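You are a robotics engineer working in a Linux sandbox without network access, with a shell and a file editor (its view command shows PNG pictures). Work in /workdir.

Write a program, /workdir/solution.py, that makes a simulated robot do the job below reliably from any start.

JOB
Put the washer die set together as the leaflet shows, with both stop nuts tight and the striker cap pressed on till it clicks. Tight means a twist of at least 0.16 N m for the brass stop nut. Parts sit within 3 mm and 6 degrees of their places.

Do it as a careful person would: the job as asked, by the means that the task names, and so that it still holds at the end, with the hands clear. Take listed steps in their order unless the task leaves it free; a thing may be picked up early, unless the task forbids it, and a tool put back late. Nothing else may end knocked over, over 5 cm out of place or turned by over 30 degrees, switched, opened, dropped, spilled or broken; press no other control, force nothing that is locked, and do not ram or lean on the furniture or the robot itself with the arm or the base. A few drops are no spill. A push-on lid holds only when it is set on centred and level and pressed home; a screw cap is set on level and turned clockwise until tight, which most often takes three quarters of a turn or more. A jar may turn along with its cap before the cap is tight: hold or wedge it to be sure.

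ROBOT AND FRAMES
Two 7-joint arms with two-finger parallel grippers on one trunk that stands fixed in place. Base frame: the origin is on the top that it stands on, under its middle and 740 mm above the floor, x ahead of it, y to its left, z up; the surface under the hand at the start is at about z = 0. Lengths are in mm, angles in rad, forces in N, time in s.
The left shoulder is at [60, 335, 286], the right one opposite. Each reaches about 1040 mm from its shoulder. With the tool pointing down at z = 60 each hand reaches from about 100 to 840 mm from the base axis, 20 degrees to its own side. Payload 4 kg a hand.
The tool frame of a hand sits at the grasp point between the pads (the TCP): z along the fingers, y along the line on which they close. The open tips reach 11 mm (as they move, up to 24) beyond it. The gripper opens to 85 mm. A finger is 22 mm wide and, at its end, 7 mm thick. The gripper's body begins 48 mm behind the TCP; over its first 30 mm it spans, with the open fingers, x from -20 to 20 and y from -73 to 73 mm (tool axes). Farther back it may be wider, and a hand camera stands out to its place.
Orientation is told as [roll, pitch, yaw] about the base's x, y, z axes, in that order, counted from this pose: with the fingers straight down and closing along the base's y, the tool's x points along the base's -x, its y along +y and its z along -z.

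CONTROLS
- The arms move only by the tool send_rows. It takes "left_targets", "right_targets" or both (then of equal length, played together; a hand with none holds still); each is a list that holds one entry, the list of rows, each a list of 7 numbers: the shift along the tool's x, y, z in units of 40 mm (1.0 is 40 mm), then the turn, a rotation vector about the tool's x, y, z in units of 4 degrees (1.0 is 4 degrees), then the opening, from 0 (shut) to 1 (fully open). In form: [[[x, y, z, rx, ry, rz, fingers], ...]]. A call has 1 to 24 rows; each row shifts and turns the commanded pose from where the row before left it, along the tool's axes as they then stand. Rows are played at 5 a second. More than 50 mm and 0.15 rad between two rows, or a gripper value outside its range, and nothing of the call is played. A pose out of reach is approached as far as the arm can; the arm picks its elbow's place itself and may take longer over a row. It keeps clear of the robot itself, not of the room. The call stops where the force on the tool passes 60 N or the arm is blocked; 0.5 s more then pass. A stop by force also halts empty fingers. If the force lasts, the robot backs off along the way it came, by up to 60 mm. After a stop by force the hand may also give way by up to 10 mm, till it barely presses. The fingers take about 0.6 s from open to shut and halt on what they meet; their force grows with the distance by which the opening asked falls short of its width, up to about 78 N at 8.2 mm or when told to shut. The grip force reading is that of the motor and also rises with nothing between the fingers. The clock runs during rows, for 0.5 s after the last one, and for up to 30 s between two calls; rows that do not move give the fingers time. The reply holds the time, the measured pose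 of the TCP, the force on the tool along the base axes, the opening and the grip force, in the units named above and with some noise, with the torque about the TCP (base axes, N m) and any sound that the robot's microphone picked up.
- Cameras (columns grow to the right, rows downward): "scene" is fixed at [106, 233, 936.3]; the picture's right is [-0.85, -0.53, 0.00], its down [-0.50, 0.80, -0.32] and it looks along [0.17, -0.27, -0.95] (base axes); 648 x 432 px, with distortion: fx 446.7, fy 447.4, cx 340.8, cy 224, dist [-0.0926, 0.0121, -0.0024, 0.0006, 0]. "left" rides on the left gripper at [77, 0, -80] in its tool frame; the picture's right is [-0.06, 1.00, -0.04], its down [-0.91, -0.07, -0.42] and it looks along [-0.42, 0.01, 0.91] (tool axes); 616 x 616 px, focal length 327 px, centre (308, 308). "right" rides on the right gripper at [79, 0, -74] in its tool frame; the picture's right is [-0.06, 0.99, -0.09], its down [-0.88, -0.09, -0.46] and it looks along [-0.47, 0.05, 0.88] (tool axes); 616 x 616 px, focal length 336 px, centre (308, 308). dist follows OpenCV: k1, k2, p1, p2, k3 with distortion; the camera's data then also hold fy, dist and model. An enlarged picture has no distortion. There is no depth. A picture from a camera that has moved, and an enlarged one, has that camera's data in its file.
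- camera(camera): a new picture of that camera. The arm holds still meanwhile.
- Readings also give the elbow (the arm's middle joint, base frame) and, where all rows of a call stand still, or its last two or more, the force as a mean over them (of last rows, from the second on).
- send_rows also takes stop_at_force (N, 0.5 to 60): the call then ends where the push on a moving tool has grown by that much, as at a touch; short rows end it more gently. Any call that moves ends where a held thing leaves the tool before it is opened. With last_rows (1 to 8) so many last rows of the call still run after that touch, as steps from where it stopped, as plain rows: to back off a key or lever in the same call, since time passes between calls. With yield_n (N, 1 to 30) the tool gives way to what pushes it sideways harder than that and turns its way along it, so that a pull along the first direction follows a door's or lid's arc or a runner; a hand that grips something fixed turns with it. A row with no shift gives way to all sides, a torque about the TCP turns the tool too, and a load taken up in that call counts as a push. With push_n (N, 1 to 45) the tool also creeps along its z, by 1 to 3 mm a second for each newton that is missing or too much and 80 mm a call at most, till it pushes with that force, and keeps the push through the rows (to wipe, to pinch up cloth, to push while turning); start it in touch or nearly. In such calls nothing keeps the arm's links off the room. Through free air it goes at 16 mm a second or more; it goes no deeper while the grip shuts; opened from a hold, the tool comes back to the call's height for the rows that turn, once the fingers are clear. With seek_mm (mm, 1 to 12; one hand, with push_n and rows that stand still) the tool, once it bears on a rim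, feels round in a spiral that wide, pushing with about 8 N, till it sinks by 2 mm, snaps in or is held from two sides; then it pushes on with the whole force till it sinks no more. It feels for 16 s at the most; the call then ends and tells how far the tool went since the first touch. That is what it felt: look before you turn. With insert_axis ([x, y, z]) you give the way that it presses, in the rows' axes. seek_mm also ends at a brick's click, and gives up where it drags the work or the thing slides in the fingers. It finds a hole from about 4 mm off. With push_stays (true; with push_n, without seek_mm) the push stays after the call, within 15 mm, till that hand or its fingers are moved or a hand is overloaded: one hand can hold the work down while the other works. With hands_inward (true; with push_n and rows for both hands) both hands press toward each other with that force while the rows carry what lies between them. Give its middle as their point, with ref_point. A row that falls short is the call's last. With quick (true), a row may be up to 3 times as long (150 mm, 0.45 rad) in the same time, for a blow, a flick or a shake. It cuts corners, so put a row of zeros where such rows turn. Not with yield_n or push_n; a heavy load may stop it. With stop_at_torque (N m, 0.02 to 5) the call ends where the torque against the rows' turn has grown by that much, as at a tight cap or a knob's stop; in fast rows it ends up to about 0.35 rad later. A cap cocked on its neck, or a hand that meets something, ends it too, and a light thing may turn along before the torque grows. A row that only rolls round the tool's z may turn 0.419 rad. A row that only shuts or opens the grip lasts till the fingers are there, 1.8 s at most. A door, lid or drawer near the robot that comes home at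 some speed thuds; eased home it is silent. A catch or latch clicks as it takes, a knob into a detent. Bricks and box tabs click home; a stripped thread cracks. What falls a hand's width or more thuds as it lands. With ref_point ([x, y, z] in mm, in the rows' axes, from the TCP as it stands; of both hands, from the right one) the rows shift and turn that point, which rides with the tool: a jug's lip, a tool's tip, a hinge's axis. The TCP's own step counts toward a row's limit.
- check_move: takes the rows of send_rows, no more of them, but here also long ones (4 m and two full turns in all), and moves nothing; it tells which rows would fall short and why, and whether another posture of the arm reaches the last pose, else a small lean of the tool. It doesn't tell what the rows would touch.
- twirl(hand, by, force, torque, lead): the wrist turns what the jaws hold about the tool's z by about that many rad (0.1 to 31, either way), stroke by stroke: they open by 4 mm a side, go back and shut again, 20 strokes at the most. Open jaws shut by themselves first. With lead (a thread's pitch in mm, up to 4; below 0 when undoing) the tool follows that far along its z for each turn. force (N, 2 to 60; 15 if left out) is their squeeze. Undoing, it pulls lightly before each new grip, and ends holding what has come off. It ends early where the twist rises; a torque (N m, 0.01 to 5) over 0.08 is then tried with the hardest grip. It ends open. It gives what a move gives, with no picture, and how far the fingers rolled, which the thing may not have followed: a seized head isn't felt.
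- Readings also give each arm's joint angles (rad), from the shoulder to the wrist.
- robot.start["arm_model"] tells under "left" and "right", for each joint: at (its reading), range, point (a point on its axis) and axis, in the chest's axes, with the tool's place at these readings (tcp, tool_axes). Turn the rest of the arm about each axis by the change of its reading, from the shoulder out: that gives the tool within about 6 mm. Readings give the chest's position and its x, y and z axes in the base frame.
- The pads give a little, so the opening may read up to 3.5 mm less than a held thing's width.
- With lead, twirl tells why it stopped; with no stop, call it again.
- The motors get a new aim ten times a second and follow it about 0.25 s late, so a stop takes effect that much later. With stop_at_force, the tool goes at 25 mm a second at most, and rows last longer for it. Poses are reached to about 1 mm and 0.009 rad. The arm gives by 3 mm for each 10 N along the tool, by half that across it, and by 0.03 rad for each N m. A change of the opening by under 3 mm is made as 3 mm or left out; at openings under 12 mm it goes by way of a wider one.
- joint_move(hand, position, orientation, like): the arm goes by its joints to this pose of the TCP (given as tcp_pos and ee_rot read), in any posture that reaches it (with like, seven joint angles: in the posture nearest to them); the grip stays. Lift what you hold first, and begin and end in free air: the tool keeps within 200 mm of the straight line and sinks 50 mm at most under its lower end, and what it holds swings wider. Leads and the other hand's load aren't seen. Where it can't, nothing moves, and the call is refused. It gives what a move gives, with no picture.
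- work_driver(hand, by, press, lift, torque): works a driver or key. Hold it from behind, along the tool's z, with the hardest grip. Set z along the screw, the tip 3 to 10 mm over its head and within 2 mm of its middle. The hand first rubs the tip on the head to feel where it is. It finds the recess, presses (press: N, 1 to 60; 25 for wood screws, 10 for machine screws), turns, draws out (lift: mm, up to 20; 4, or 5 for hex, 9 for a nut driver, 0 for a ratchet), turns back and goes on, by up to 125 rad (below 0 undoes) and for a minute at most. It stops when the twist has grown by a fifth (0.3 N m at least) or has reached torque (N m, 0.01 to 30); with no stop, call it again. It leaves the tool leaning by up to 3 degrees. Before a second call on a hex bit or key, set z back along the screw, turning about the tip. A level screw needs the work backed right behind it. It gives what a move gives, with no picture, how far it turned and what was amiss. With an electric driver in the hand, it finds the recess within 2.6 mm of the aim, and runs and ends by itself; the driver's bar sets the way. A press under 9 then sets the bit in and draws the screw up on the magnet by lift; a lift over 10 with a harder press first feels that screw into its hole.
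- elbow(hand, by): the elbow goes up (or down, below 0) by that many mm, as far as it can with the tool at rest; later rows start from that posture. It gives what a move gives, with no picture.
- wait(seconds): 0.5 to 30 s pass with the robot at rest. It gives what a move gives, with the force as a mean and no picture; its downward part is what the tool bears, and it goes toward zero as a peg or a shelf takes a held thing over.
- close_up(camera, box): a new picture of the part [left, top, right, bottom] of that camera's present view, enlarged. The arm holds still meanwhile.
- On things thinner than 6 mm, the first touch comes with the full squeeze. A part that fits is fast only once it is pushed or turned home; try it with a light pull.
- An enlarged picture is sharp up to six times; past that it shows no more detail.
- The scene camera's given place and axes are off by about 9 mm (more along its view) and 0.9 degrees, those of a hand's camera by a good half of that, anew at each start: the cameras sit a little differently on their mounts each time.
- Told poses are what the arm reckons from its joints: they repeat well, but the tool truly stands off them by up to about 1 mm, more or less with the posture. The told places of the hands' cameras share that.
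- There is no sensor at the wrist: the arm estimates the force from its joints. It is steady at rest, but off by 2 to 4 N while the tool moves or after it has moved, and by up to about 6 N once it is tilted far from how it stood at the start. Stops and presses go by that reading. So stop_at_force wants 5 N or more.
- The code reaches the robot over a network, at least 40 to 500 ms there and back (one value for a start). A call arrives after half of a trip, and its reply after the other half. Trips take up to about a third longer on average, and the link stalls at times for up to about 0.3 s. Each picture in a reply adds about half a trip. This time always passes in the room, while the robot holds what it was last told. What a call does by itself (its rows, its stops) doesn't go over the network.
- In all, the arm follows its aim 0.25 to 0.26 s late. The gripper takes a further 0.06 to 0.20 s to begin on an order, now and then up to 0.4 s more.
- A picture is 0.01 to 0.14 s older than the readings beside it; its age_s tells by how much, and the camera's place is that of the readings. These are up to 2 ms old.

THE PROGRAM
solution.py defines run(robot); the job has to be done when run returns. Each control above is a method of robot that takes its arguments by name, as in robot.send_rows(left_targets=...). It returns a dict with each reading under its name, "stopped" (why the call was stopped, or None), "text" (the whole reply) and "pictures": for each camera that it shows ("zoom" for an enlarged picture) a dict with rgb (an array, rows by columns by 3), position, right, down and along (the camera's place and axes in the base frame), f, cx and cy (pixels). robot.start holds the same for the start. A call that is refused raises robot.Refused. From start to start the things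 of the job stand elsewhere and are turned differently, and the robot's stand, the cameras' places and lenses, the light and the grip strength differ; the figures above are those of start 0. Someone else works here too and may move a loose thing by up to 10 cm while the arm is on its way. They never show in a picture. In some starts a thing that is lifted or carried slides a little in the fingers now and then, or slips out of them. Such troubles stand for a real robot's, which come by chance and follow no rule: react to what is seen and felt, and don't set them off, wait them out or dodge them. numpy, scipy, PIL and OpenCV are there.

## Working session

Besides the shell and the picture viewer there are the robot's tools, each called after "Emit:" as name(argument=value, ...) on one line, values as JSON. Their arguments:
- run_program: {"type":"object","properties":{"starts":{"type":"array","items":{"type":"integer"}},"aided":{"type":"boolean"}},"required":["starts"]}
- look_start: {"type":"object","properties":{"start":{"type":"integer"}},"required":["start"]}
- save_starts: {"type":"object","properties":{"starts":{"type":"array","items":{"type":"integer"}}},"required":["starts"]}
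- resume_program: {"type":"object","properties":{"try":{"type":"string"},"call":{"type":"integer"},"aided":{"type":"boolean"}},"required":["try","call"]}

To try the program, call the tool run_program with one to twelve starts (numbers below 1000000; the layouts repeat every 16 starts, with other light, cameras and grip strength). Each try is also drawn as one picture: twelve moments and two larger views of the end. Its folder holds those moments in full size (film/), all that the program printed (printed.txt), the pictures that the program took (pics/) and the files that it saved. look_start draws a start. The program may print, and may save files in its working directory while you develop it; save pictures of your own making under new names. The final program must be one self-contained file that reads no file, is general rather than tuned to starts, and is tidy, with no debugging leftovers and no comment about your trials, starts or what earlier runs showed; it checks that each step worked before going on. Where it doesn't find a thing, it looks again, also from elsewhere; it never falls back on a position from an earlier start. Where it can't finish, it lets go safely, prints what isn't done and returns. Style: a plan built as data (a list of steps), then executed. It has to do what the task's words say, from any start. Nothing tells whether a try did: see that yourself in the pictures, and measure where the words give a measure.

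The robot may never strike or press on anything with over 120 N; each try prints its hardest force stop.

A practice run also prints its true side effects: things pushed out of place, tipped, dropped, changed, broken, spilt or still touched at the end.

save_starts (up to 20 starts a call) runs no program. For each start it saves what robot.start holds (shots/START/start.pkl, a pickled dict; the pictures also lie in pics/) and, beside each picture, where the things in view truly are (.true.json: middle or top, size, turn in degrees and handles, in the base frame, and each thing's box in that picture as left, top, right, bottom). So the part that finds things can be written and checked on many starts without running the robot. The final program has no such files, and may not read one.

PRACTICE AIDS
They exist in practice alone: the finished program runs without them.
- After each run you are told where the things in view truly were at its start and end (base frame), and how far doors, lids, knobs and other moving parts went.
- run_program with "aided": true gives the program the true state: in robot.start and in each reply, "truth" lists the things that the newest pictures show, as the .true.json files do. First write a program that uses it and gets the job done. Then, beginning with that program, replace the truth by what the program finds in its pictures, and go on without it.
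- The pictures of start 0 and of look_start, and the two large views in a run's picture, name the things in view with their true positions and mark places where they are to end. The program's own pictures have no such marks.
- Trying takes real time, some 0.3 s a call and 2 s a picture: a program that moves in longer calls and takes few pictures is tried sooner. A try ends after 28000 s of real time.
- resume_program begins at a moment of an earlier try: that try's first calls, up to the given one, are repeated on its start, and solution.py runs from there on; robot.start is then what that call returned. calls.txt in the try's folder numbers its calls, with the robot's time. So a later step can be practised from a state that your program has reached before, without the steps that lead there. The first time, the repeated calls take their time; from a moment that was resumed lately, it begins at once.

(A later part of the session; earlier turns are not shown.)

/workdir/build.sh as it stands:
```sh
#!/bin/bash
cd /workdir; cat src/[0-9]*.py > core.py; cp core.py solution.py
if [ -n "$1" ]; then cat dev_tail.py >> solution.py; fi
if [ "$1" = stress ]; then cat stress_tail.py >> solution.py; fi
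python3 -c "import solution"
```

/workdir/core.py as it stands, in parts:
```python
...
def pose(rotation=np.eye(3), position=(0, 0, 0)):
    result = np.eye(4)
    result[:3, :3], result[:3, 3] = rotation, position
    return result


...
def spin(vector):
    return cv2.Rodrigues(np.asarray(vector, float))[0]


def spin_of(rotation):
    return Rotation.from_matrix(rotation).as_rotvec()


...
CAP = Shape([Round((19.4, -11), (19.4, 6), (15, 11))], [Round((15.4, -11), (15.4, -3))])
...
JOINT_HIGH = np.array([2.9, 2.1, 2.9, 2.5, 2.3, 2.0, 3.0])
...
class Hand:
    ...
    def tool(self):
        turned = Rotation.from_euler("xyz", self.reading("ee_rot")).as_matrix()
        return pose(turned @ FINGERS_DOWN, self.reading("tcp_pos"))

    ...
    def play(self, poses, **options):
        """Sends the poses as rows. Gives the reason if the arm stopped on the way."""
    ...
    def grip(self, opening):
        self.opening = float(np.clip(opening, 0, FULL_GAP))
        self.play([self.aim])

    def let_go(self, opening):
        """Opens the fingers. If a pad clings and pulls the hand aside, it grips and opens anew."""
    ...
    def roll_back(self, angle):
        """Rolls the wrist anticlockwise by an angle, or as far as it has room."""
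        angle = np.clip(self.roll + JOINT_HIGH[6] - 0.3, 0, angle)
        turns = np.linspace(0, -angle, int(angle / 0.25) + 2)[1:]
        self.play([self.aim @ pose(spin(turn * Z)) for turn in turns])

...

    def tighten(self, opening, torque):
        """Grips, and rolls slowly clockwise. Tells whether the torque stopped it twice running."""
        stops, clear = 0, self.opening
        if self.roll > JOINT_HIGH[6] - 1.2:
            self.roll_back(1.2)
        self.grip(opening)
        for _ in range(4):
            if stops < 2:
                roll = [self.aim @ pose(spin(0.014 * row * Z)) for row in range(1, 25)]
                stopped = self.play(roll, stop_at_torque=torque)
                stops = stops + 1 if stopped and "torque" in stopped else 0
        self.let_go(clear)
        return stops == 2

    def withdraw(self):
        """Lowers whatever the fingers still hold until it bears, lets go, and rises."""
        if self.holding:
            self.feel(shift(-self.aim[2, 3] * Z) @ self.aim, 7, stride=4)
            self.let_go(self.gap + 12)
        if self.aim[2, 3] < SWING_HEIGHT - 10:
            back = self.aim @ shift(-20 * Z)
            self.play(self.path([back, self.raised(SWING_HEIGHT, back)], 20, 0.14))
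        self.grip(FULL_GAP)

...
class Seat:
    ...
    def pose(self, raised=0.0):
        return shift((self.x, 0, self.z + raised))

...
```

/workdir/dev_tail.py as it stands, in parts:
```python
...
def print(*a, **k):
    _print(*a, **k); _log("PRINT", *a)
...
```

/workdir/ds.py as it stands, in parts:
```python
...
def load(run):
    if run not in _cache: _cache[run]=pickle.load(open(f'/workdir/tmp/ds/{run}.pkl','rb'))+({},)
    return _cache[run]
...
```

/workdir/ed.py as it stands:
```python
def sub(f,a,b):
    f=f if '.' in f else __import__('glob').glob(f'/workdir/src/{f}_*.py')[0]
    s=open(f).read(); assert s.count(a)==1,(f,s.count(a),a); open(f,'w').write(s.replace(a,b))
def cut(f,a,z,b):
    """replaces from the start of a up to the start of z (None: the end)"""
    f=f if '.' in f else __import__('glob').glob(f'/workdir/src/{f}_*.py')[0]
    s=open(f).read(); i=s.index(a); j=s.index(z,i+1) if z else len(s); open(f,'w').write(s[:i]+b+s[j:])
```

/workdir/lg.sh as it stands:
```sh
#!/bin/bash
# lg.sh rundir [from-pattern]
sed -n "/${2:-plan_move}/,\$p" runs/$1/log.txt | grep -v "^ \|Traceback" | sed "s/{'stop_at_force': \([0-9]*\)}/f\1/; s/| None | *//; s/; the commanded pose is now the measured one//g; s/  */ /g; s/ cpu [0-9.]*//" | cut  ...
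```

```bash
cd /workdir && cat > tmp/x.py <<'E'
import pickle,numpy as np,glob,re
np.set_printoptions(precision=2,suppress=True,linewidth=200)
for d in sorted(glob.glob('runs/028_*')):
    st,L=pickle.load(open(d+'/rec.pkl','rb')); L=[x for x in L if not isinstance(x[2],str)]
    G=[];last=-99
    for i,(n,k,r) in enumerate(L):
        if 'stop_at_torque' in k:
            if i-last>12: G.append([])
            G[-1].append(i); last=i
    for g in G:
        h='left' if 'left_targets' in L[g[0]][1] else 'right'; R=[L[i][2] for i in range(g[0]-1,g[-1]+2)]
        yaw=np.unwrap([r[h+'_ee_rot'][2] for r in R])
        print(d[-3:],h,'roll deg',np.degrees(yaw[0]-yaw[1:]).round(1),'tq',np.array([r[h+'_wrist_torque'][2] for r in R]),[re.findall(r'row (\d+)',r['stopped'] or '') for r in R[1:-1]])
E
python3 - < tmp/x.py
```

```text
102 right roll deg [15.3 15.4 15.4] tq [ 0.09  0.    0.03 -0.02] [['22'], ['3']]
102 right roll deg [13.2 13.3 13.3] tq [-0.01  0.12  0.15  0.06] [['18'], ['3']]
116 right roll deg [18.  18.2 18.1] tq [ 0.1   0.11 -0.01 -0.02] [['24'], ['3']]
116 right roll deg [18.9 18.9 19.1 19.1] tq [0.25 0.27 0.06 0.02 0.05] [[], ['3'], ['3']]
124 right roll deg [18.4 33.1 33.1] tq [0.02 0.12 0.07 0.05] [['24'], ['20']]
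124 right roll deg [18.7 20.  20.1 20.1] tq [ 0.    0.27 -0.05  0.04  0.  ] [[], ['4'], ['3']]
125 right roll deg [18.7 34.3 34.5 34.5] tq [-0.25  0.05 -0.17 -0.15 -0.2 ] [[], ['21'], ['3']]
125 right roll deg [14.5 14.6 14.6] tq [-0.19 -0.31 -0.34 -0.35] [['21'], ['3']]
126 right roll deg [18.5 33.9 34.2 34.2] tq [ 0.03  0.17 -0.05 -0.07 -0.09] [[], ['21'], ['3']]
126 right roll deg [17.5 17.6 17.6] tq [-0.08  0.02 -0.08 -0.06] [['24'], ['3']]
127 right roll deg [11.9 12.1 12.1] tq [0.04 0.12 0.12 0.08] [['17'], ['3']]
127 left roll deg [11.4 11.8 11.8] tq [-0.01  0.17  0.07  0.09] [['17'], ['3']]
128 right roll deg [16. 16. 16.] tq [-0.05 -0.05 -0.06 -0.09] [['23'], ['3']]
128 right roll deg [ 6.1 16.1 16.1] tq [-0.26 -0.19  0.03 -0.03] [['10'], ['15']]
129 right roll deg [13.  13.2 13.2] tq [0.12 0.19 0.17 0.12] [['19'], ['3']]
129 left roll deg [12.1 12.3 12.3] tq [0.06 0.19 0.16 0.1 ] [['17'], ['3']]
130 right roll deg [14.7 15.  15. ] tq [ 0.08 -0.08 -0.12 -0.08] [['21'], ['3']]
130 left roll deg [10.8 11.4 11.4] tq [-0.09  0.04 -0.06  0.07] [['16'], ['3']]
131 left roll deg [16.8 18.  18. ] tq [0.   0.12 0.07 0.1 ] [['23'], ['4']]
131 right roll deg [ 8.1 19.3 19.3] tq [0.19 0.46 0.4  0.4 ] [['11'], ['16']]
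```

```bash
cd /workdir && cat > tmp/x.py <<'E'
from ed import *
cut('4','''    def tighten(self''','''    def withdraw''','''    def tighten(self, opening, torque):
        """Grips, and rolls slowly clockwise. Tells whether the nut twice withstood the torque."""
        stalls, clear = 0, self.opening
        if self.roll > JOINT_HIGH[6] - 1.2:
            self.roll_back(1.2)
        self.grip(opening)
        for _ in range(7):
            if stalls < 2:
                before = self.tool
                roll = [self.aim @ pose(spin(0.014 * row * Z)) for row in range(1, 25)]
                stopped = self.play(roll, stop_at_torque=torque)
                turned = spin_of(before[:3, :3].T @ self.tool[:3, :3])[2]
                stalls = stalls + 1 if stopped and "torque" in stopped and turned < 0.03 else 0
        self.let_go(clear)
        return stalls == 2

''')
E
python3 - < tmp/x.py && ./build.sh && awk 'length>100' core.py; cat stress_tail.py
```

```text
# ================================================================ practice only: drops on purpose
_play, _take = Hand.play, Load.take
def _stress_take(self):
    _take(self)
    rng = _S.setdefault("rng", np.random.default_rng(int(self.hand.lens.focal * 1000)))
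    seen = _S.setdefault("drops", Counter())
    _S["drop"] = None
    if seen[self.kind] < 1 + (self.kind in (DIE_SPRING, STOP_NUT)) and rng.random() < 0.7:
        seen[self.kind] += 1
        _S["drop"] = int(rng.integers(5, 12 + apart(self.move.source, self.move.target) / 22))
def _stress_play(self, poses, **options):
    n = _S.get("drop")
    if n is not None and self.holding and not options and len(poses) > 1:
        if n < len(poses):
            _S["drop"] = None
            if n and _play(self, poses[:n]): return self.reply["stopped"]
            self.opening = self.gap + 8
            _play(self, poses[n:n + 4]); _log("DROPPED at", self.tool[:3, 3])
            return "dropped on purpose"
        _S["drop"] -= len(poses)
    return _play(self, poses, **options)
Load.take, Hand.play = _stress_take, _stress_play
def print(*a, **k):
    _log("PRINT", *a)
    if a and str(a[0]).startswith(("Not done", "The die", "CRASH")): _print(*a)
```

```bash
cd /workdir && ./build.sh dev && cp core.py tmp/core029.py
```

```text
(no output)
```

Emit:
run_program(starts=[132,133,134,135,136,137,138,139,140,141])

```text
start 132: the program ran to its end; ended at 1154 s after 360 calls; force stops 0; side effects: none; picture: runs/029_start132/film.png
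truly, at the start (base frame, mm): die shoe middle [404.0, 30.0, 68.0], turned -133.0 degrees; die ring middle [461.0, -162.0, 21.0], turned -153.0 degrees; yellow stripper bridge middle [322.0, 197.0, 22.0], turned -121.0 degrees; blue die spring middle [146.0, 238.0, 12.0], turned -75.0 degrees; blue die spring middle [181.0, 351.0, 12.0], turned -172.0 degrees; punch plate middle [266.0, 36.0, 18.0], turned 97.0 degrees; blanking punch middle [429.0, 159.0, 46.0], turned 48.0 degrees; red striker cap middle [397.0, 248.0, 21.0], turned -102.0 degrees; brass stop nut middle [337.0, -168.0, 19.0], turned 45.0 degrees; brass stop nut middle [266.0, -186.0, 19.0], turned 174.0 degrees; washer die set leaflet middle [608.0, 77.0, 130.0], turned -83.0 degrees; washer die set kit board middle [346.0, 46.0, 16.0], turned -83.0 degrees
truly, at the end (base frame, mm): die shoe middle [404.0, 30.0, 68.0], turned -134.0 degrees; die ring middle [404.0, 30.0, 35.0], turned 9.0 degrees; yellow stripper bridge middle [404.0, 31.0, 46.0], turned 46.0 degrees; blue die spring middle [445.0, 74.0, 64.0], turned 114.0 degrees; blue die spring middle [362.0, -13.0, 64.0], turned 107.0 degrees; punch plate middle [404.0, 31.0, 102.0], turned -134.0 degrees; blanking punch middle [404.0, 30.0, 90.0], turned 89.0 degrees; red striker cap middle [404.0, 30.0, 129.0], turned -55.0 degrees; brass stop nut middle [445.0, 74.0, 119.0], turned 26.0 degrees; brass stop nut middle [362.0, -13.0, 119.0], turned 129.0 degrees; washer die set leaflet middle [608.0, 77.0, 130.0], turned -83.0 degrees; washer die set kit board middle [346.0, 45.0, 16.0], turned -83.0 degrees
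The die set is together.

start 133: the program ran to its end; ended at 1076 s after 362 calls; force stops 0; side effects: none; picture: runs/029_start133/film.png
truly, at the start (base frame, mm): die shoe middle [357.0, 14.0, 66.0], turned -113.0 degrees; die ring middle [424.0, 175.0, 19.0], turned 167.0 degrees; yellow stripper bridge middle [313.0, 200.0, 20.0], turned -36.0 degrees; blue die spring middle [258.0, 253.0, 38.0], turned 27.0 degrees; blue die spring middle [223.0, 164.0, 38.0], turned -72.0 degrees; punch plate middle [259.0, -137.0, 16.0], turned -72.0 degrees; blanking punch middle [466.0, -67.0, 44.0], turned -29.0 degrees; red striker cap middle [375.0, -183.0, 19.0], turned -46.0 degrees; brass stop nut middle [447.0, -231.0, 17.0], turned 48.0 degrees; brass stop nut middle [297.0, -276.0, 5.0], turned -95.0 degrees; washer die set leaflet middle [593.0, 92.0, 129.0], turned -85.0 degrees; washer die set kit board middle [349.0, 14.0, 14.0], turned -85.0 degrees
truly, at the end (base frame, mm): die shoe middle [357.0, 14.0, 66.0], turned -113.0 degrees; die ring middle [357.0, 14.0, 33.0], turned -138.0 degrees; yellow stripper bridge middle [357.0, 14.0, 44.0], turned -113.0 degrees; blue die spring middle [333.0, -41.0, 62.0], turned 72.0 degrees; blue die spring middle [381.0, 69.0, 62.0], turned -20.0 degrees; punch plate middle [357.0, 14.0, 100.0], turned -113.0 degrees; blanking punch middle [357.0, 15.0, 88.0], turned 121.0 degrees; red striker cap middle [357.0, 15.0, 127.0], turned -153.0 degrees; brass stop nut middle [381.0, 69.0, 118.0], turned 108.0 degrees; brass stop nut middle [333.0, -41.0, 118.0], turned 173.0 degrees; washer die set kit board middle [349.0, 14.0, 14.0], turned -85.0 degrees; washer die set leaflet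 middle [593.0, 92.0, 129.0], turned -85.0 degrees
The die set is together.

start 134: the program ran to its end; ended at 1162 s after 345 calls; force stops 0; side effects: none; picture: runs/029_start134/film.png
truly, at the start (base frame, mm): die shoe middle [361.0, 64.0, 65.0], turned -90.0 degrees; die ring middle [477.0, -98.0, 18.0], turned -46.0 degrees; yellow stripper bridge middle [368.0, 268.0, 19.0], turned -92.0 degrees; blue die spring middle [292.0, 172.0, 37.0], turned -98.0 degrees; blue die spring middle [152.0, 221.0, 9.0], turned 97.0 degrees; punch plate middle [222.0, 302.0, 13.0], turned -171.0 degrees; blanking punch middle [368.0, -105.0, 43.0], turned -144.0 degrees; red striker cap middle [418.0, 188.0, 18.0], turned -156.0 degrees; brass stop nut middle [260.0, -133.0, 16.0], turned 169.0 degrees; brass stop nut middle [219.0, -222.0, 6.0], turned -4.0 degrees; washer die set kit board middle [335.0, 38.0, 13.0], turned -84.0 degrees; washer die set leaflet middle [599.0, 65.0, 128.0], turned -84.0 degrees
truly, at the end (base frame, mm): die shoe middle [361.0, 64.0, 65.0], turned -90.0 degrees; die ring middle [361.0, 64.0, 32.0], turned 96.0 degrees; yellow stripper bridge middle [361.0, 64.0, 43.0], turned -90.0 degrees; blue die spring middle [360.0, 124.0, 61.0], turned -89.0 degrees; blue die spring middle [361.0, 4.0, 61.0], turned 106.0 degrees; punch plate middle [361.0, 64.0, 99.0], turned 90.0 degrees; blanking punch middle [362.0, 63.0, 87.0], turned 114.0 degrees; red striker cap middle [362.0, 63.0, 126.0], turned 37.0 degrees; brass stop nut middle [361.0, 124.0, 116.0], turned 98.0 degrees; brass stop nut middle [361.0, 4.0, 116.0], turned -6.0 degrees; washer die set kit board middle [335.0, 38.0, 13.0], turned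 -84.0 degrees; washer die set leaflet middle [599.0, 65.0, 128.0], turned -84.0 degrees
The die set is together.

start 135: the program ran to its end; ended at 1047 s after 283 calls; force stops 0; side effects: none; picture: runs/029_start135/film.png
truly, at the start (base frame, mm): die shoe middle [378.0, 58.0, 67.0], turned -94.0 degrees; die ring middle [425.0, 212.0, 20.0], turned 121.0 degrees; yellow stripper bridge middle [316.0, 213.0, 21.0], turned 72.0 degrees; blue die spring middle [313.0, 302.0, 39.0], turned -150.0 degrees; blue die spring middle [374.0, -83.0, 39.0], turned -106.0 degrees; punch plate middle [240.0, 28.0, 17.0], turned -140.0 degrees; blanking punch middle [233.0, 183.0, 45.0], turned 167.0 degrees; red striker cap middle [410.0, -157.0, 20.0], turned -6.0 degrees; brass stop nut middle [231.0, 106.0, 18.0], turned -102.0 degrees; brass stop nut middle [230.0, -167.0, 9.0], turned -18.0 degrees; washer die set leaflet middle [596.0, 86.0, 129.0], turned -85.0 degrees; washer die set kit board middle [353.0, 51.0, 15.0], turned -85.0 degrees
truly, at the end (base frame, mm): die shoe middle [378.0, 59.0, 67.0], turned -94.0 degrees; die ring middle [378.0, 59.0, 34.0], turned 88.0 degrees; yellow stripper bridge middle [379.0, 59.0, 45.0], turned 86.0 degrees; blue die spring middle [383.0, 119.0, 63.0], turned -155.0 degrees; blue die spring middle [374.0, -1.0, 63.0], turned 15.0 degrees; punch plate middle [379.0, 59.0, 101.0], turned -94.0 degrees; red striker cap middle [379.0, 59.0, 128.0], turned -8.0 degrees; brass stop nut middle [383.0, 118.0, 118.0], turned -164.0 degrees; brass stop nut middle [374.0, -1.0, 118.0], turned 28.0 degrees; washer die set kit board middle [353.0, 51.0, 15.0], turned -85.0 degrees; washer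 die set leaflet middle [596.0, 86.0, 129.0], turned -85.0 degrees
The die set is together.

start 136: the program ran to its end; ended at 1013 s after 355 calls; force stops 0; side effects: none; picture: runs/029_start136/film.png
truly, at the start (base frame, mm): die shoe middle [425.0, 13.0, 63.0], turned 98.0 degrees; die ring middle [445.0, 151.0, 16.0], turned -47.0 degrees; yellow stripper bridge middle [369.0, 249.0, 17.0], turned 46.0 degrees; blue die spring middle [363.0, -143.0, 35.0], turned 47.0 degrees; blue die spring middle [234.0, 207.0, 35.0], turned -81.0 degrees; punch plate middle [249.0, 63.0, 13.0], turned 95.0 degrees; blanking punch middle [459.0, 238.0, 41.0], turned 5.0 degrees; red striker cap middle [426.0, -189.0, 16.0], turned 19.0 degrees; brass stop nut middle [417.0, -240.0, 14.0], turned -164.0 degrees; brass stop nut middle [271.0, -201.0, 14.0], turned -117.0 degrees; washer die set leaflet middle [607.0, 9.0, 125.0], turned -93.0 degrees; washer die set kit board middle [354.0, 23.0, 11.0], turned -90.0 degrees
truly, at the end (base frame, mm): die shoe middle [425.0, 13.0, 63.0], turned 98.0 degrees; die ring middle [425.0, 13.0, 30.0], turned 74.0 degrees; yellow stripper bridge middle [425.0, 13.0, 41.0], turned -82.0 degrees; blue die spring middle [416.0, 73.0, 59.0], turned -104.0 degrees; blue die spring middle [434.0, -46.0, 59.0], turned -4.0 degrees; punch plate middle [425.0, 13.0, 97.0], turned 98.0 degrees; red striker cap middle [426.0, 14.0, 124.0], turned 26.0 degrees; brass stop nut middle [433.0, -46.0, 114.0], turned -169.0 degrees; brass stop nut middle [416.0, 73.0, 114.0], turned 167.0 degrees; washer die set leaflet middle [607.0, 9.0, 125.0], turned -93.0 degrees; washer die set kit board middle [354.0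, 24.0, 11.0], turned -90.0 degrees
The die set is together.

start 137: the program ran to its end; ended at 1093 s after 370 calls; force stops 0; side effects: none; picture: runs/029_start137/film.png
truly, at the start (base frame, mm): die shoe middle [364.0, -33.0, 60.0], turned -73.0 degrees; die ring middle [387.0, 151.0, 13.0], turned 56.0 degrees; yellow stripper bridge middle [312.0, 154.0, 14.0], turned 173.0 degrees; blue die spring middle [317.0, 302.0, 4.0], turned -10.0 degrees; blue die spring middle [419.0, -240.0, 32.0], turned 148.0 degrees; punch plate middle [212.0, -49.0, 10.0], turned -100.0 degrees; blanking punch middle [281.0, 95.0, 38.0], turned 39.0 degrees; red striker cap middle [334.0, -159.0, 13.0], turned -31.0 degrees; brass stop nut middle [206.0, -162.0, 11.0], turned -175.0 degrees; brass stop nut middle [219.0, -276.0, 11.0], turned -29.0 degrees; washer die set leaflet middle [573.0, -21.0, 123.0], turned -92.0 degrees; washer die set kit board middle [324.0, -22.0, 8.0], turned -91.0 degrees
truly, at the end (base frame, mm): die shoe middle [364.0, -33.0, 60.0], turned -73.0 degrees; die ring middle [365.0, -32.0, 27.0], turned 158.0 degrees; yellow stripper bridge middle [365.0, -32.0, 38.0], turned 107.0 degrees; blue die spring middle [381.0, -90.0, 56.0], turned 78.0 degrees; blue die spring middle [347.0, 24.0, 56.0], turned 51.0 degrees; punch plate middle [364.0, -32.0, 94.0], turned -73.0 degrees; red striker cap middle [364.0, -32.0, 121.0], turned -114.0 degrees; brass stop nut middle [347.0, 25.0, 112.0], turned 126.0 degrees; brass stop nut middle [382.0, -90.0, 112.0], turned -42.0 degrees; washer die set leaflet middle [573.0, -21.0, 123.0], turned -92.0 degrees; washer die set kit board middle [324.0, -21.0, 8.0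], turned -91.0 degrees
The die set is together.

start 138: the program ran to its end; ended at 1519 s after 465 calls; force stops 0; side effects: none; picture: runs/029_start138/film.png
truly, at the start (base frame, mm): die shoe middle [412.0, -9.0, 65.0], turned 86.0 degrees; die ring middle [443.0, 187.0, 18.0], turned -179.0 degrees; yellow stripper bridge middle [297.0, 144.0, 19.0], turned 138.0 degrees; blue die spring middle [310.0, 244.0, 37.0], turned 78.0 degrees; blue die spring middle [283.0, -75.0, 37.0], turned -103.0 degrees; punch plate middle [264.0, 33.0, 15.0], turned -41.0 degrees; blanking punch middle [457.0, -182.0, 43.0], turned 113.0 degrees; red striker cap middle [365.0, -203.0, 18.0], turned 90.0 degrees; brass stop nut middle [319.0, -101.0, 16.0], turned 7.0 degrees; brass stop nut middle [181.0, -228.0, 4.0], turned 110.0 degrees; washer die set leaflet middle [601.0, 5.0, 127.0], turned -88.0 degrees; washer die set kit board middle [336.0, -3.0, 13.0], turned -88.0 degrees
truly, at the end (base frame, mm): die shoe middle [413.0, -9.0, 65.0], turned 86.0 degrees; yellow stripper bridge middle [413.0, -9.0, 43.0], turned -94.0 degrees; blue die spring middle [408.0, -68.0, 61.0], turned 136.0 degrees; blue die spring middle [417.0, 51.0, 61.0], turned 134.0 degrees; punch plate middle [413.0, -9.0, 99.0], turned -94.0 degrees; blanking punch middle [413.0, -9.0, 87.0], turned -81.0 degrees; red striker cap middle [413.0, -9.0, 126.0], turned 162.0 degrees; brass stop nut middle [417.0, 51.0, 116.0], turned -57.0 degrees; brass stop nut middle [408.0, -69.0, 116.0], turned -82.0 degrees; washer die set leaflet middle [601.0, 5.0, 127.0], turned -88.0 degrees; washer die set kit board middle [336.0, -3.0, 13.0], turned -88.0 degrees
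lay the die ring in the shoe: the left hand was stopped: stopped in row 14 (left hand): the held thing left the tool; the commanded pose is now the measured one
set the stripper bridge on its dowels: the stripper bridge is not where it was
set the stripper bridge on its dowels: the left hand was stopped: stopped in row 5 (left hand): the held thing left the tool; the commanded pose is now the measured one
set the second stop nut on its stud: the left hand was stopped: stopped in row 5 (left hand): the held thing left the tool; the commanded pose is now the measured one
The die set is together.

start 139: the program ran to its end; ended at 1171 s after 395 calls; force stops 0; side effects: none; picture: runs/029_start139/film.png
truly, at the start (base frame, mm): die shoe middle [394.0, -65.0, 62.0], turned -93.0 degrees; die ring middle [440.0, -265.0, 15.0], turned -61.0 degrees; yellow stripper bridge middle [439.0, 125.0, 16.0], turned -169.0 degrees; blue die spring middle [384.0, 258.0, 6.0], turned 178.0 degrees; blue die spring middle [306.0, 105.0, 34.0], turned -29.0 degrees; punch plate middle [251.0, -68.0, 12.0], turned -131.0 degrees; blanking punch middle [520.0, -144.0, 7.0], turned 88.0 degrees; red striker cap middle [475.0, -39.0, 15.0], turned -99.0 degrees; brass stop nut middle [380.0, -299.0, 13.0], turned 2.0 degrees; brass stop nut middle [189.0, -272.0, 1.0], turned 18.0 degrees; washer die set leaflet middle [657.0, -74.0, 124.0], turned -93.0 degrees; washer die set kit board middle [359.0, -63.0, 10.0], turned -93.0 degrees
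truly, at the end (base frame, mm): die shoe middle [393.0, -65.0, 62.0], turned -93.0 degrees; die ring middle [393.0, -65.0, 29.0], turned 129.0 degrees; yellow stripper bridge middle [393.0, -65.0, 40.0], turned -93.0 degrees; blue die spring middle [389.0, -125.0, 58.0], turned 72.0 degrees; blue die spring middle [397.0, -6.0, 58.0], turned -32.0 degrees; punch plate middle [393.0, -65.0, 96.0], turned 87.0 degrees; blanking punch middle [393.0, -65.0, 84.0], turned 15.0 degrees; red striker cap middle [393.0, -65.0, 123.0], turned -12.0 degrees; brass stop nut middle [397.0, -5.0, 113.0], turned 2.0 degrees; brass stop nut middle [389.0, -125.0, 113.0], turned -31.0 degrees; washer die set kit board middle [358.0, -63.0, 10.0], turned -93.0 degrees; washer die set leaflet middle [657.0, -74.0, 124.0], turned -93.0 degrees
The die set is together.

start 140: the program ran to its end; ended at 1061 s after 350 calls; force stops 0; side effects: none; picture: runs/029_start140/film.png
truly, at the start (base frame, mm): die shoe middle [378.0, 87.0, 67.0], turned -88.0 degrees; die ring middle [350.0, -129.0, 20.0], turned 138.0 degrees; yellow stripper bridge middle [294.0, 282.0, 21.0], turned -71.0 degrees; blue die spring middle [210.0, 227.0, 39.0], turned -162.0 degrees; blue die spring middle [313.0, 343.0, 39.0], turned -135.0 degrees; punch plate middle [239.0, 109.0, 17.0], turned 90.0 degrees; blanking punch middle [363.0, -66.0, 45.0], turned 35.0 degrees; red striker cap middle [429.0, 253.0, 20.0], turned -73.0 degrees; brass stop nut middle [325.0, -168.0, 18.0], turned -135.0 degrees; brass stop nut middle [280.0, -183.0, 18.0], turned 15.0 degrees; washer die set leaflet middle [610.0, 128.0, 130.0], turned -89.0 degrees; washer die set kit board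 middle [343.0, 86.0, 15.0], turned -88.0 degrees
truly, at the end (base frame, mm): die shoe middle [378.0, 87.0, 67.0], turned -89.0 degrees; die ring middle [378.0, 86.0, 34.0], turned -160.0 degrees; yellow stripper bridge middle [378.0, 87.0, 45.0], turned -88.0 degrees; blue die spring middle [376.0, 146.0, 63.0], turned -141.0 degrees; blue die spring middle [379.0, 26.0, 63.0], turned -122.0 degrees; punch plate middle [377.0, 87.0, 101.0], turned 91.0 degrees; blanking punch middle [377.0, 86.0, 89.0], turned 55.0 degrees; red striker cap middle [377.0, 86.0, 128.0], turned 67.0 degrees; brass stop nut middle [376.0, 147.0, 118.0], turned -167.0 degrees; brass stop nut middle [379.0, 27.0, 118.0], turned -33.0 degrees; washer die set kit board middle [343.0, 86.0, 15.0], turned -88.0 degrees; washer die set leaflet middle [610.0, 128.0, 130.0], turned -89.0 degrees
The die set is together.

start 141: the program ran to its end; ended at 1354 s after 431 calls; force stops 0; side effects: none; picture: runs/029_start141/film.png
truly, at the start (base frame, mm): die shoe middle [359.0, -19.0, 64.0], turned 84.0 degrees; die ring middle [385.0, 103.0, 17.0], turned -114.0 degrees; yellow stripper bridge middle [276.0, 118.0, 18.0], turned 112.0 degrees; blue die spring middle [167.0, 132.0, 36.0], turned 163.0 degrees; blue die spring middle [106.0, 239.0, 9.0], turned -90.0 degrees; punch plate middle [170.0, -9.0, 14.0], turned -167.0 degrees; blanking punch middle [337.0, -209.0, 42.0], turned 53.0 degrees; red striker cap middle [284.0, -191.0, 17.0], turned 155.0 degrees; brass stop nut middle [177.0, -177.0, 15.0], turned 131.0 degrees; brass stop nut middle [184.0, -291.0, 7.0], turned -67.0 degrees; washer die set leaflet middle [538.0, -23.0, 127.0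], turned -93.0 degrees; washer die set kit board middle [274.0, -8.0, 12.0], turned -93.0 degrees
truly, at the end (base frame, mm): die shoe middle [360.0, -19.0, 64.0], turned 84.0 degrees; die ring middle [360.0, -19.0, 31.0], turned -28.0 degrees; yellow stripper bridge middle [360.0, -19.0, 42.0], turned 84.0 degrees; blue die spring middle [366.0, 40.0, 60.0], turned -131.0 degrees; blue die spring middle [354.0, -78.0, 60.0], turned 161.0 degrees; punch plate middle [360.0, -19.0, 98.0], turned -96.0 degrees; blanking punch middle [360.0, -19.0, 86.0], turned 149.0 degrees; red striker cap middle [360.0, -18.0, 127.0], turned 130.0 degrees; brass stop nut middle [353.0, -79.0, 116.0], turned 158.0 degrees; brass stop nut middle [366.0, 41.0, 116.0], turned -18.0 degrees; washer die set leaflet middle [538.0, -23.0, 127.0], turned -93.0 degrees; washer die set kit board middle [274.0, -8.0, 12.0], turned -93.0 degrees
set the first stop nut on its stud: the right hand was stopped: stopped in row 5 (right hand): the held thing left the tool; the commanded pose is now the measured one
set the first stop nut on its stud: the left hand was stopped: stopped in row 5 (left hand): the held thing left the tool; the commanded pose is now the measured one
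The die set is together.
```

```bash
cd /workdir; ./lg.sh 029_start141 "plan_move striker"; ./lg.sh 029_start140 "plan_move striker"; ./lg.sh 024_start113 "plan_move striker" | tail -8; ls runs/029_start141 | tail -8
```

```text
[401 1301s] plan_move striker cap right cost 1.8 open 57 grasp z15.3 pitch 15; tool [ 288. -188.7 33.1] t165.0 y-156.4 -> [363.5 -19. 140.1] t165.0 y178.2
[404 1308s] fit#108 take CAP q0.88 [ 284.2 -190.9 17.9] t0.1 y23.6 moved [-0.1 -0.6 0.1]
[406 1312s] send_rows right f10 pos [ 287.8 -188.5 33.8] F [-1.5, 1.1, 0.6] gap 57.6 
[412 1320s] fit#109 follow_shoe GROUP q0.67 [360. -19.1 5.8] t0.0 y-96.1 moved [ 0.5 -0.2 0. ]
[413 1320s] fit#110 look_at CAP q0.73 [359.3 -20.1 163.8] t0.6 y-1.6 moved [ 0.3 -0.1 -0.8]
[415 1324s] send_rows right f12 pos [364.1 -18.7 142.8] F [-1.9, -2.2, 11.4] gap 38.8 
[415 1324s] lower striker cap short 1.8 drift [-0. 0. -0.9] t0.3 y-0.0
[419 1328s] fit#111 check_seat CAP q0.85 [359.9 -18.4 127. ] t0.0 y-96.1 moved [-0.1 0.8 0.2]
[423 1342s] send_rows right f7 pos [359.7 -18.5 161.7] F [-1.2, -1.0, 0.4] gap 0.0 | stopped in row 19 (right hand): the force on the tool changed by as much as was asked; the commanded pose now lies on the row's line, as far alon
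[424 1345s] send_rows right {'push_n': 45} pos [359.8 -18.1 161.4] F [-7.6, -11.3, 45.0] gap 0.0 
[428 1350s] fit#112 check_seat CAP q0.82 [360. -17.8 126.9] t0.1 y-96.1 moved [-0. 1.3 2.1]
[431 1354s] PRINT The die set is together.
[431 1354s] end;
[322 1002s] plan_move striker cap left cost 1.1 open 57 grasp z15.6 pitch 0; tool [427.9 253.6 34.6] t180.0 y33.4 -> [377.2 86.7 142.9] t180.0 y173.8
[325 1018s] fit#57 take CAP q0.86 [428.5 253.8 20. ] t0.3 y-146.6 moved [0.6 0.3 1. ]
[327 1022s] send_rows left f10 pos [428.1 252.8 34.5] F [-2.9, 1.5, -0.6] gap 57.3 
[333 1034s] fit#58 follow_shoe GROUP q0.65 [377. 87.2 8.3] t0.0 y-88.5 moved [-0.2 0.5 -0. ]
[334 1034s] fit#59 look_at CAP q0.75 [376.6 86.7 167.3] t0.5 y-5.9 moved [-1.1 -0. 0.4]
[336 1038s] send_rows left f12 pos [378.3 86.4 143.4] F [-2.0, 0.6, 8.0] gap 38.9 
[336 1038s] lower striker cap short 1.0 drift [-0.9 0.2 0.5] t0.4 y-0.1
[340 1043s] fit#60 check_seat CAP q0.84 [377. 86.7 128.9] t0.2 y-88.5 moved [ 0. -0.5 -0.4]
[342 1048s] send_rows left f7 pos [377.3 86.8 163.5] F [-3.3, 1.0, 1.4] gap 0.0 | stopped in row 18 (left hand): the force on the tool changed by as much as was asked; the commanded pose now lies on the row's line, as far along as
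[343 1052s] send_rows left {'push_n': 45} pos [377.5 86.7 162.1] F [-7.6, 8.8, 44.3] gap 0.0 heard: snap
[347 1057s] fit#61 check_seat CAP q0.90 [376.9 86.8 127.6] t0.2 y-88.5 moved [-0.1 -0.4 0.3]
[350 1061s] PRINT The die set is together.
[350 1061s] end;
[306 1144s] send_rows left f12 pos [376.9 46.9 144.6] F [-1.0, -3.7, 8.4] gap 38.8 
[306 1144s] lower striker cap short 1.0 drift [ 0. -0. 0.7] t0.1 y-0.1
[310 1148s] fit#92 check_seat CAP q0.88 [372.6 47. 128.3] t0.1 y-91.9 moved [ 0.1 0.1 -0.6]
[314 1158s] send_rows left f7 pos [372.6 46.3 163.3] F [-3.5, -1.6, 2.2] gap 0.0 | stopped in row 18 (left hand): the force on the tool changed by as much as was asked; the commanded pose now lies on the row's line, as far along a
[315 1162s] send_rows left {'push_n': 45} pos [372.6 46. 163.1] F [-8.9, 6.2, 44.8] gap 0.0 
[319 1166s] fit#93 check_seat CAP q0.87 [372.8 46.3 128.3] t0.2 y-91.9 moved [ 0.4 -0.6 1.3]
[322 1171s] PRINT The die set is together.
[322 1171s] end;
o109_follow_shoe_GROUP.jpg
o110_look_at_CAP.jpg
o111_check_seat_CAP.jpg
o112_check_seat_CAP.jpg
pics
printed.txt
rec.pkl
solution.py
```

```bash
cd /workdir && cat > tmp/x.py <<'E'
import pickle,numpy as np,glob,re
for d in sorted(glob.glob('runs/02[489]_*')+glob.glob('runs/01[04]_*')):
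    try: st,L=pickle.load(open(d+'/rec.pkl','rb'))
    except: continue
    L=[x for x in L if not isinstance(x[2],str)]
    log=open(d+'/log.txt').read()
    sh=re.findall(r'\[(\d+) .*lower striker cap short (\S+)',log)
    if not sh: continue
    cs=[float(x) for x in re.findall(r'check_seat CAP.*moved \[.*? (\S+?) ?\]',log)]
    i0=int(sh[-1][0])
    P=[i for i,(n,k,r) in enumerate(L) if k.get('push_n',0)>30]
    h='left' if 'left_targets' in L[i0-1][1] else 'right'
    print(d[5:],sh[-1][1],'F',L[i0-1][2][h+'_ft_force'][2],'stop' if L[i0-1][2]['stopped'] else '',cs,[(i+1-i0,r['heard'],k.get('push_n')) for i,(n,k,r) in enumerate(L) if r.get('heard') and r['heard']!='thud'],[round(L[i][2][h+'_tcp_pos'][2]-L[i-1][2][h+'_tcp_pos'][2],1) for i in P])
E
python3 - < tmp/x.py
```

```text
010_start1 3.0 F 9.3  [] [(7, 'snap', 45)] [-1.3]
010_start2 2.2 F -1.2 stop [] [(0, 'snap', None)] [-0.2]
010_start4 3.1 F 3.5 stop [] [(6, 'snap', 45)] [-1.6]
010_start5 3.8 F 5.2 stop [] [(6, 'snap', 45)] [-1.3]
010_start6 3.6 F 2.1 stop [] [(8, 'snap', 45)] [-1.5]
010_start7 2.3 F 10.6  [] [(0, 'snap', None)] [-0.2]
010_start8 2.3 F 9.6  [] [(0, 'snap', None)] [-0.2]
014_start10 1.2 F 4.9  [-0.6, 0.2] [(7, 'snap', 45)] [-1.8]
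014_start12 1.9 F 9.3  [-0.1, 0.8] [(7, 'snap', 45)] [-1.3]
014_start14 0.9 F 6.1  [-0.8, 0.2] [(7, 'snap', 45)] [-1.3]
014_start16 1.6 F 12.0  [-0.4, 0.8] [(9, 'snap', 45)] [-1.2]
014_start19 1.1 F 6.6  [-0.9, -0.0] [(7, 'snap', 45)] [-1.2]
014_start22 1.2 F 8.8  [-0.6, 0.4] [(7, 'snap', 45)] [-1.6]
014_start27 1.6 F 7.1  [0.2, 1.0] [(7, 'snap', 45)] [-1.3]
014_start29 1.7 F 9.4  [-0.0, 0.7] [(9, 'snap', 45)] [-1.5]
014_start31 1.0 F 6.7  [-0.4, -0.2] [(9, 'snap', 45)] [-1.3]
024_start109 1.5 F 11.6  [0.2, 0.6] [(9, 'snap', 45)] [-1.5]
024_start111 1.7 F 8.4  [-0.2, 0.7] [(7, 'snap', 45)] [-1.6]
024_start112 -0.1 F 4.1  [-1.7, 0.6] [(0, 'snap', None)] [0.0]
024_start113 1.0 F 8.4  [-0.6, 1.3] [(8, 'snap', None)] [-0.2]
024_start114 1.3 F 6.0  [-0.3, 0.5] [(7, 'snap', 45)] [-1.5]
024_start115 1.0 F 6.2  [-1.0, -0.2] [(6, 'snap', None)] [-0.5]
024_start116 1.3 F 5.8  [-0.4, 0.5] [(7, 'snap', 45)] [-1.3]
024_start121 1.0 F 8.3  [-0.5, 0.2] [(7, 'snap', 45)] [-1.1]
024_start123 2.3 F 11.5  [0.2, 1.5] [(7, 'snap', 45)] [-1.3]
028_start102 1.7 F 1.1 stop [-0.0, 0.7] [(8, 'snap', 45)] [-1.5]
028_start116 1.7 F 7.0  [-0.4, 0.5] [(7, 'snap', 45)] [-1.5]
028_start124 0.4 F 6.8  [-1.0, 1.1] [(0, 'snap', None)] [-0.3]
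028_start125 1.9 F 8.5  [0.3, 0.7] [(8, 'snap', None)] [-0.7]
028_start126 1.4 F 10.4  [-0.3, 0.6] [(7, 'snap', 45)] [-1.7]
028_start127 1.2 F 6.2  [-0.2, 0.4] [(7, 'snap', 45)] [-1.4]
028_start128 0.3 F 5.3  [-1.2, -0.1] [(9, 'snap', 45)] [-1.2]
028_start129 1.1 F 7.0  [-0.5, 0.4] [(7, 'snap', 45)] [-1.6]
028_start130 1.9 F 1.1 stop [-0.3, 0.6] [(6, 'snap', 45)] [-1.4]
028_start131 1.2 F 5.6  [-0.6, 0.2] [(8, 'snap', 45)] [-1.2]
029_start132 -0.1 F 6.5  [-1.9, 0.1] [(0, 'snap', None)] [-0.2]
029_start133 2.0 F 9.4  [0.3, 1.0] [(7, 'snap', 45)] [-1.2]
029_start134 1.4 F 11.3  [-0.2, 0.8] [(9, 'snap', 45)] [-1.5]
029_start135 2.0 F 8.7  [-0.2, 0.6] [(7, 'snap', 45)] [-1.5]
029_start136 1.4 F 5.8  [-0.3, 0.6] [(7, 'snap', 45)] [-1.6]
029_start137 1.9 F 10.6  [0.5, 1.2] [(7, 'snap', 45)] [-1.6]
029_start138 1.2 F 7.3  [-0.7, 0.2] [(8, 'snap', 45)] [-1.4]
029_start139 1.2 F 8.3  [-0.2, 0.3] [(6, 'snap', None)] [-0.6]
029_start140 1.0 F 8.0  [-0.4, 0.3] [(7, 'snap', 45)] [-1.4]
029_start141 1.8 F 11.4  [0.2, 2.1] [(8, 'snap', None)] [-0.3]
```

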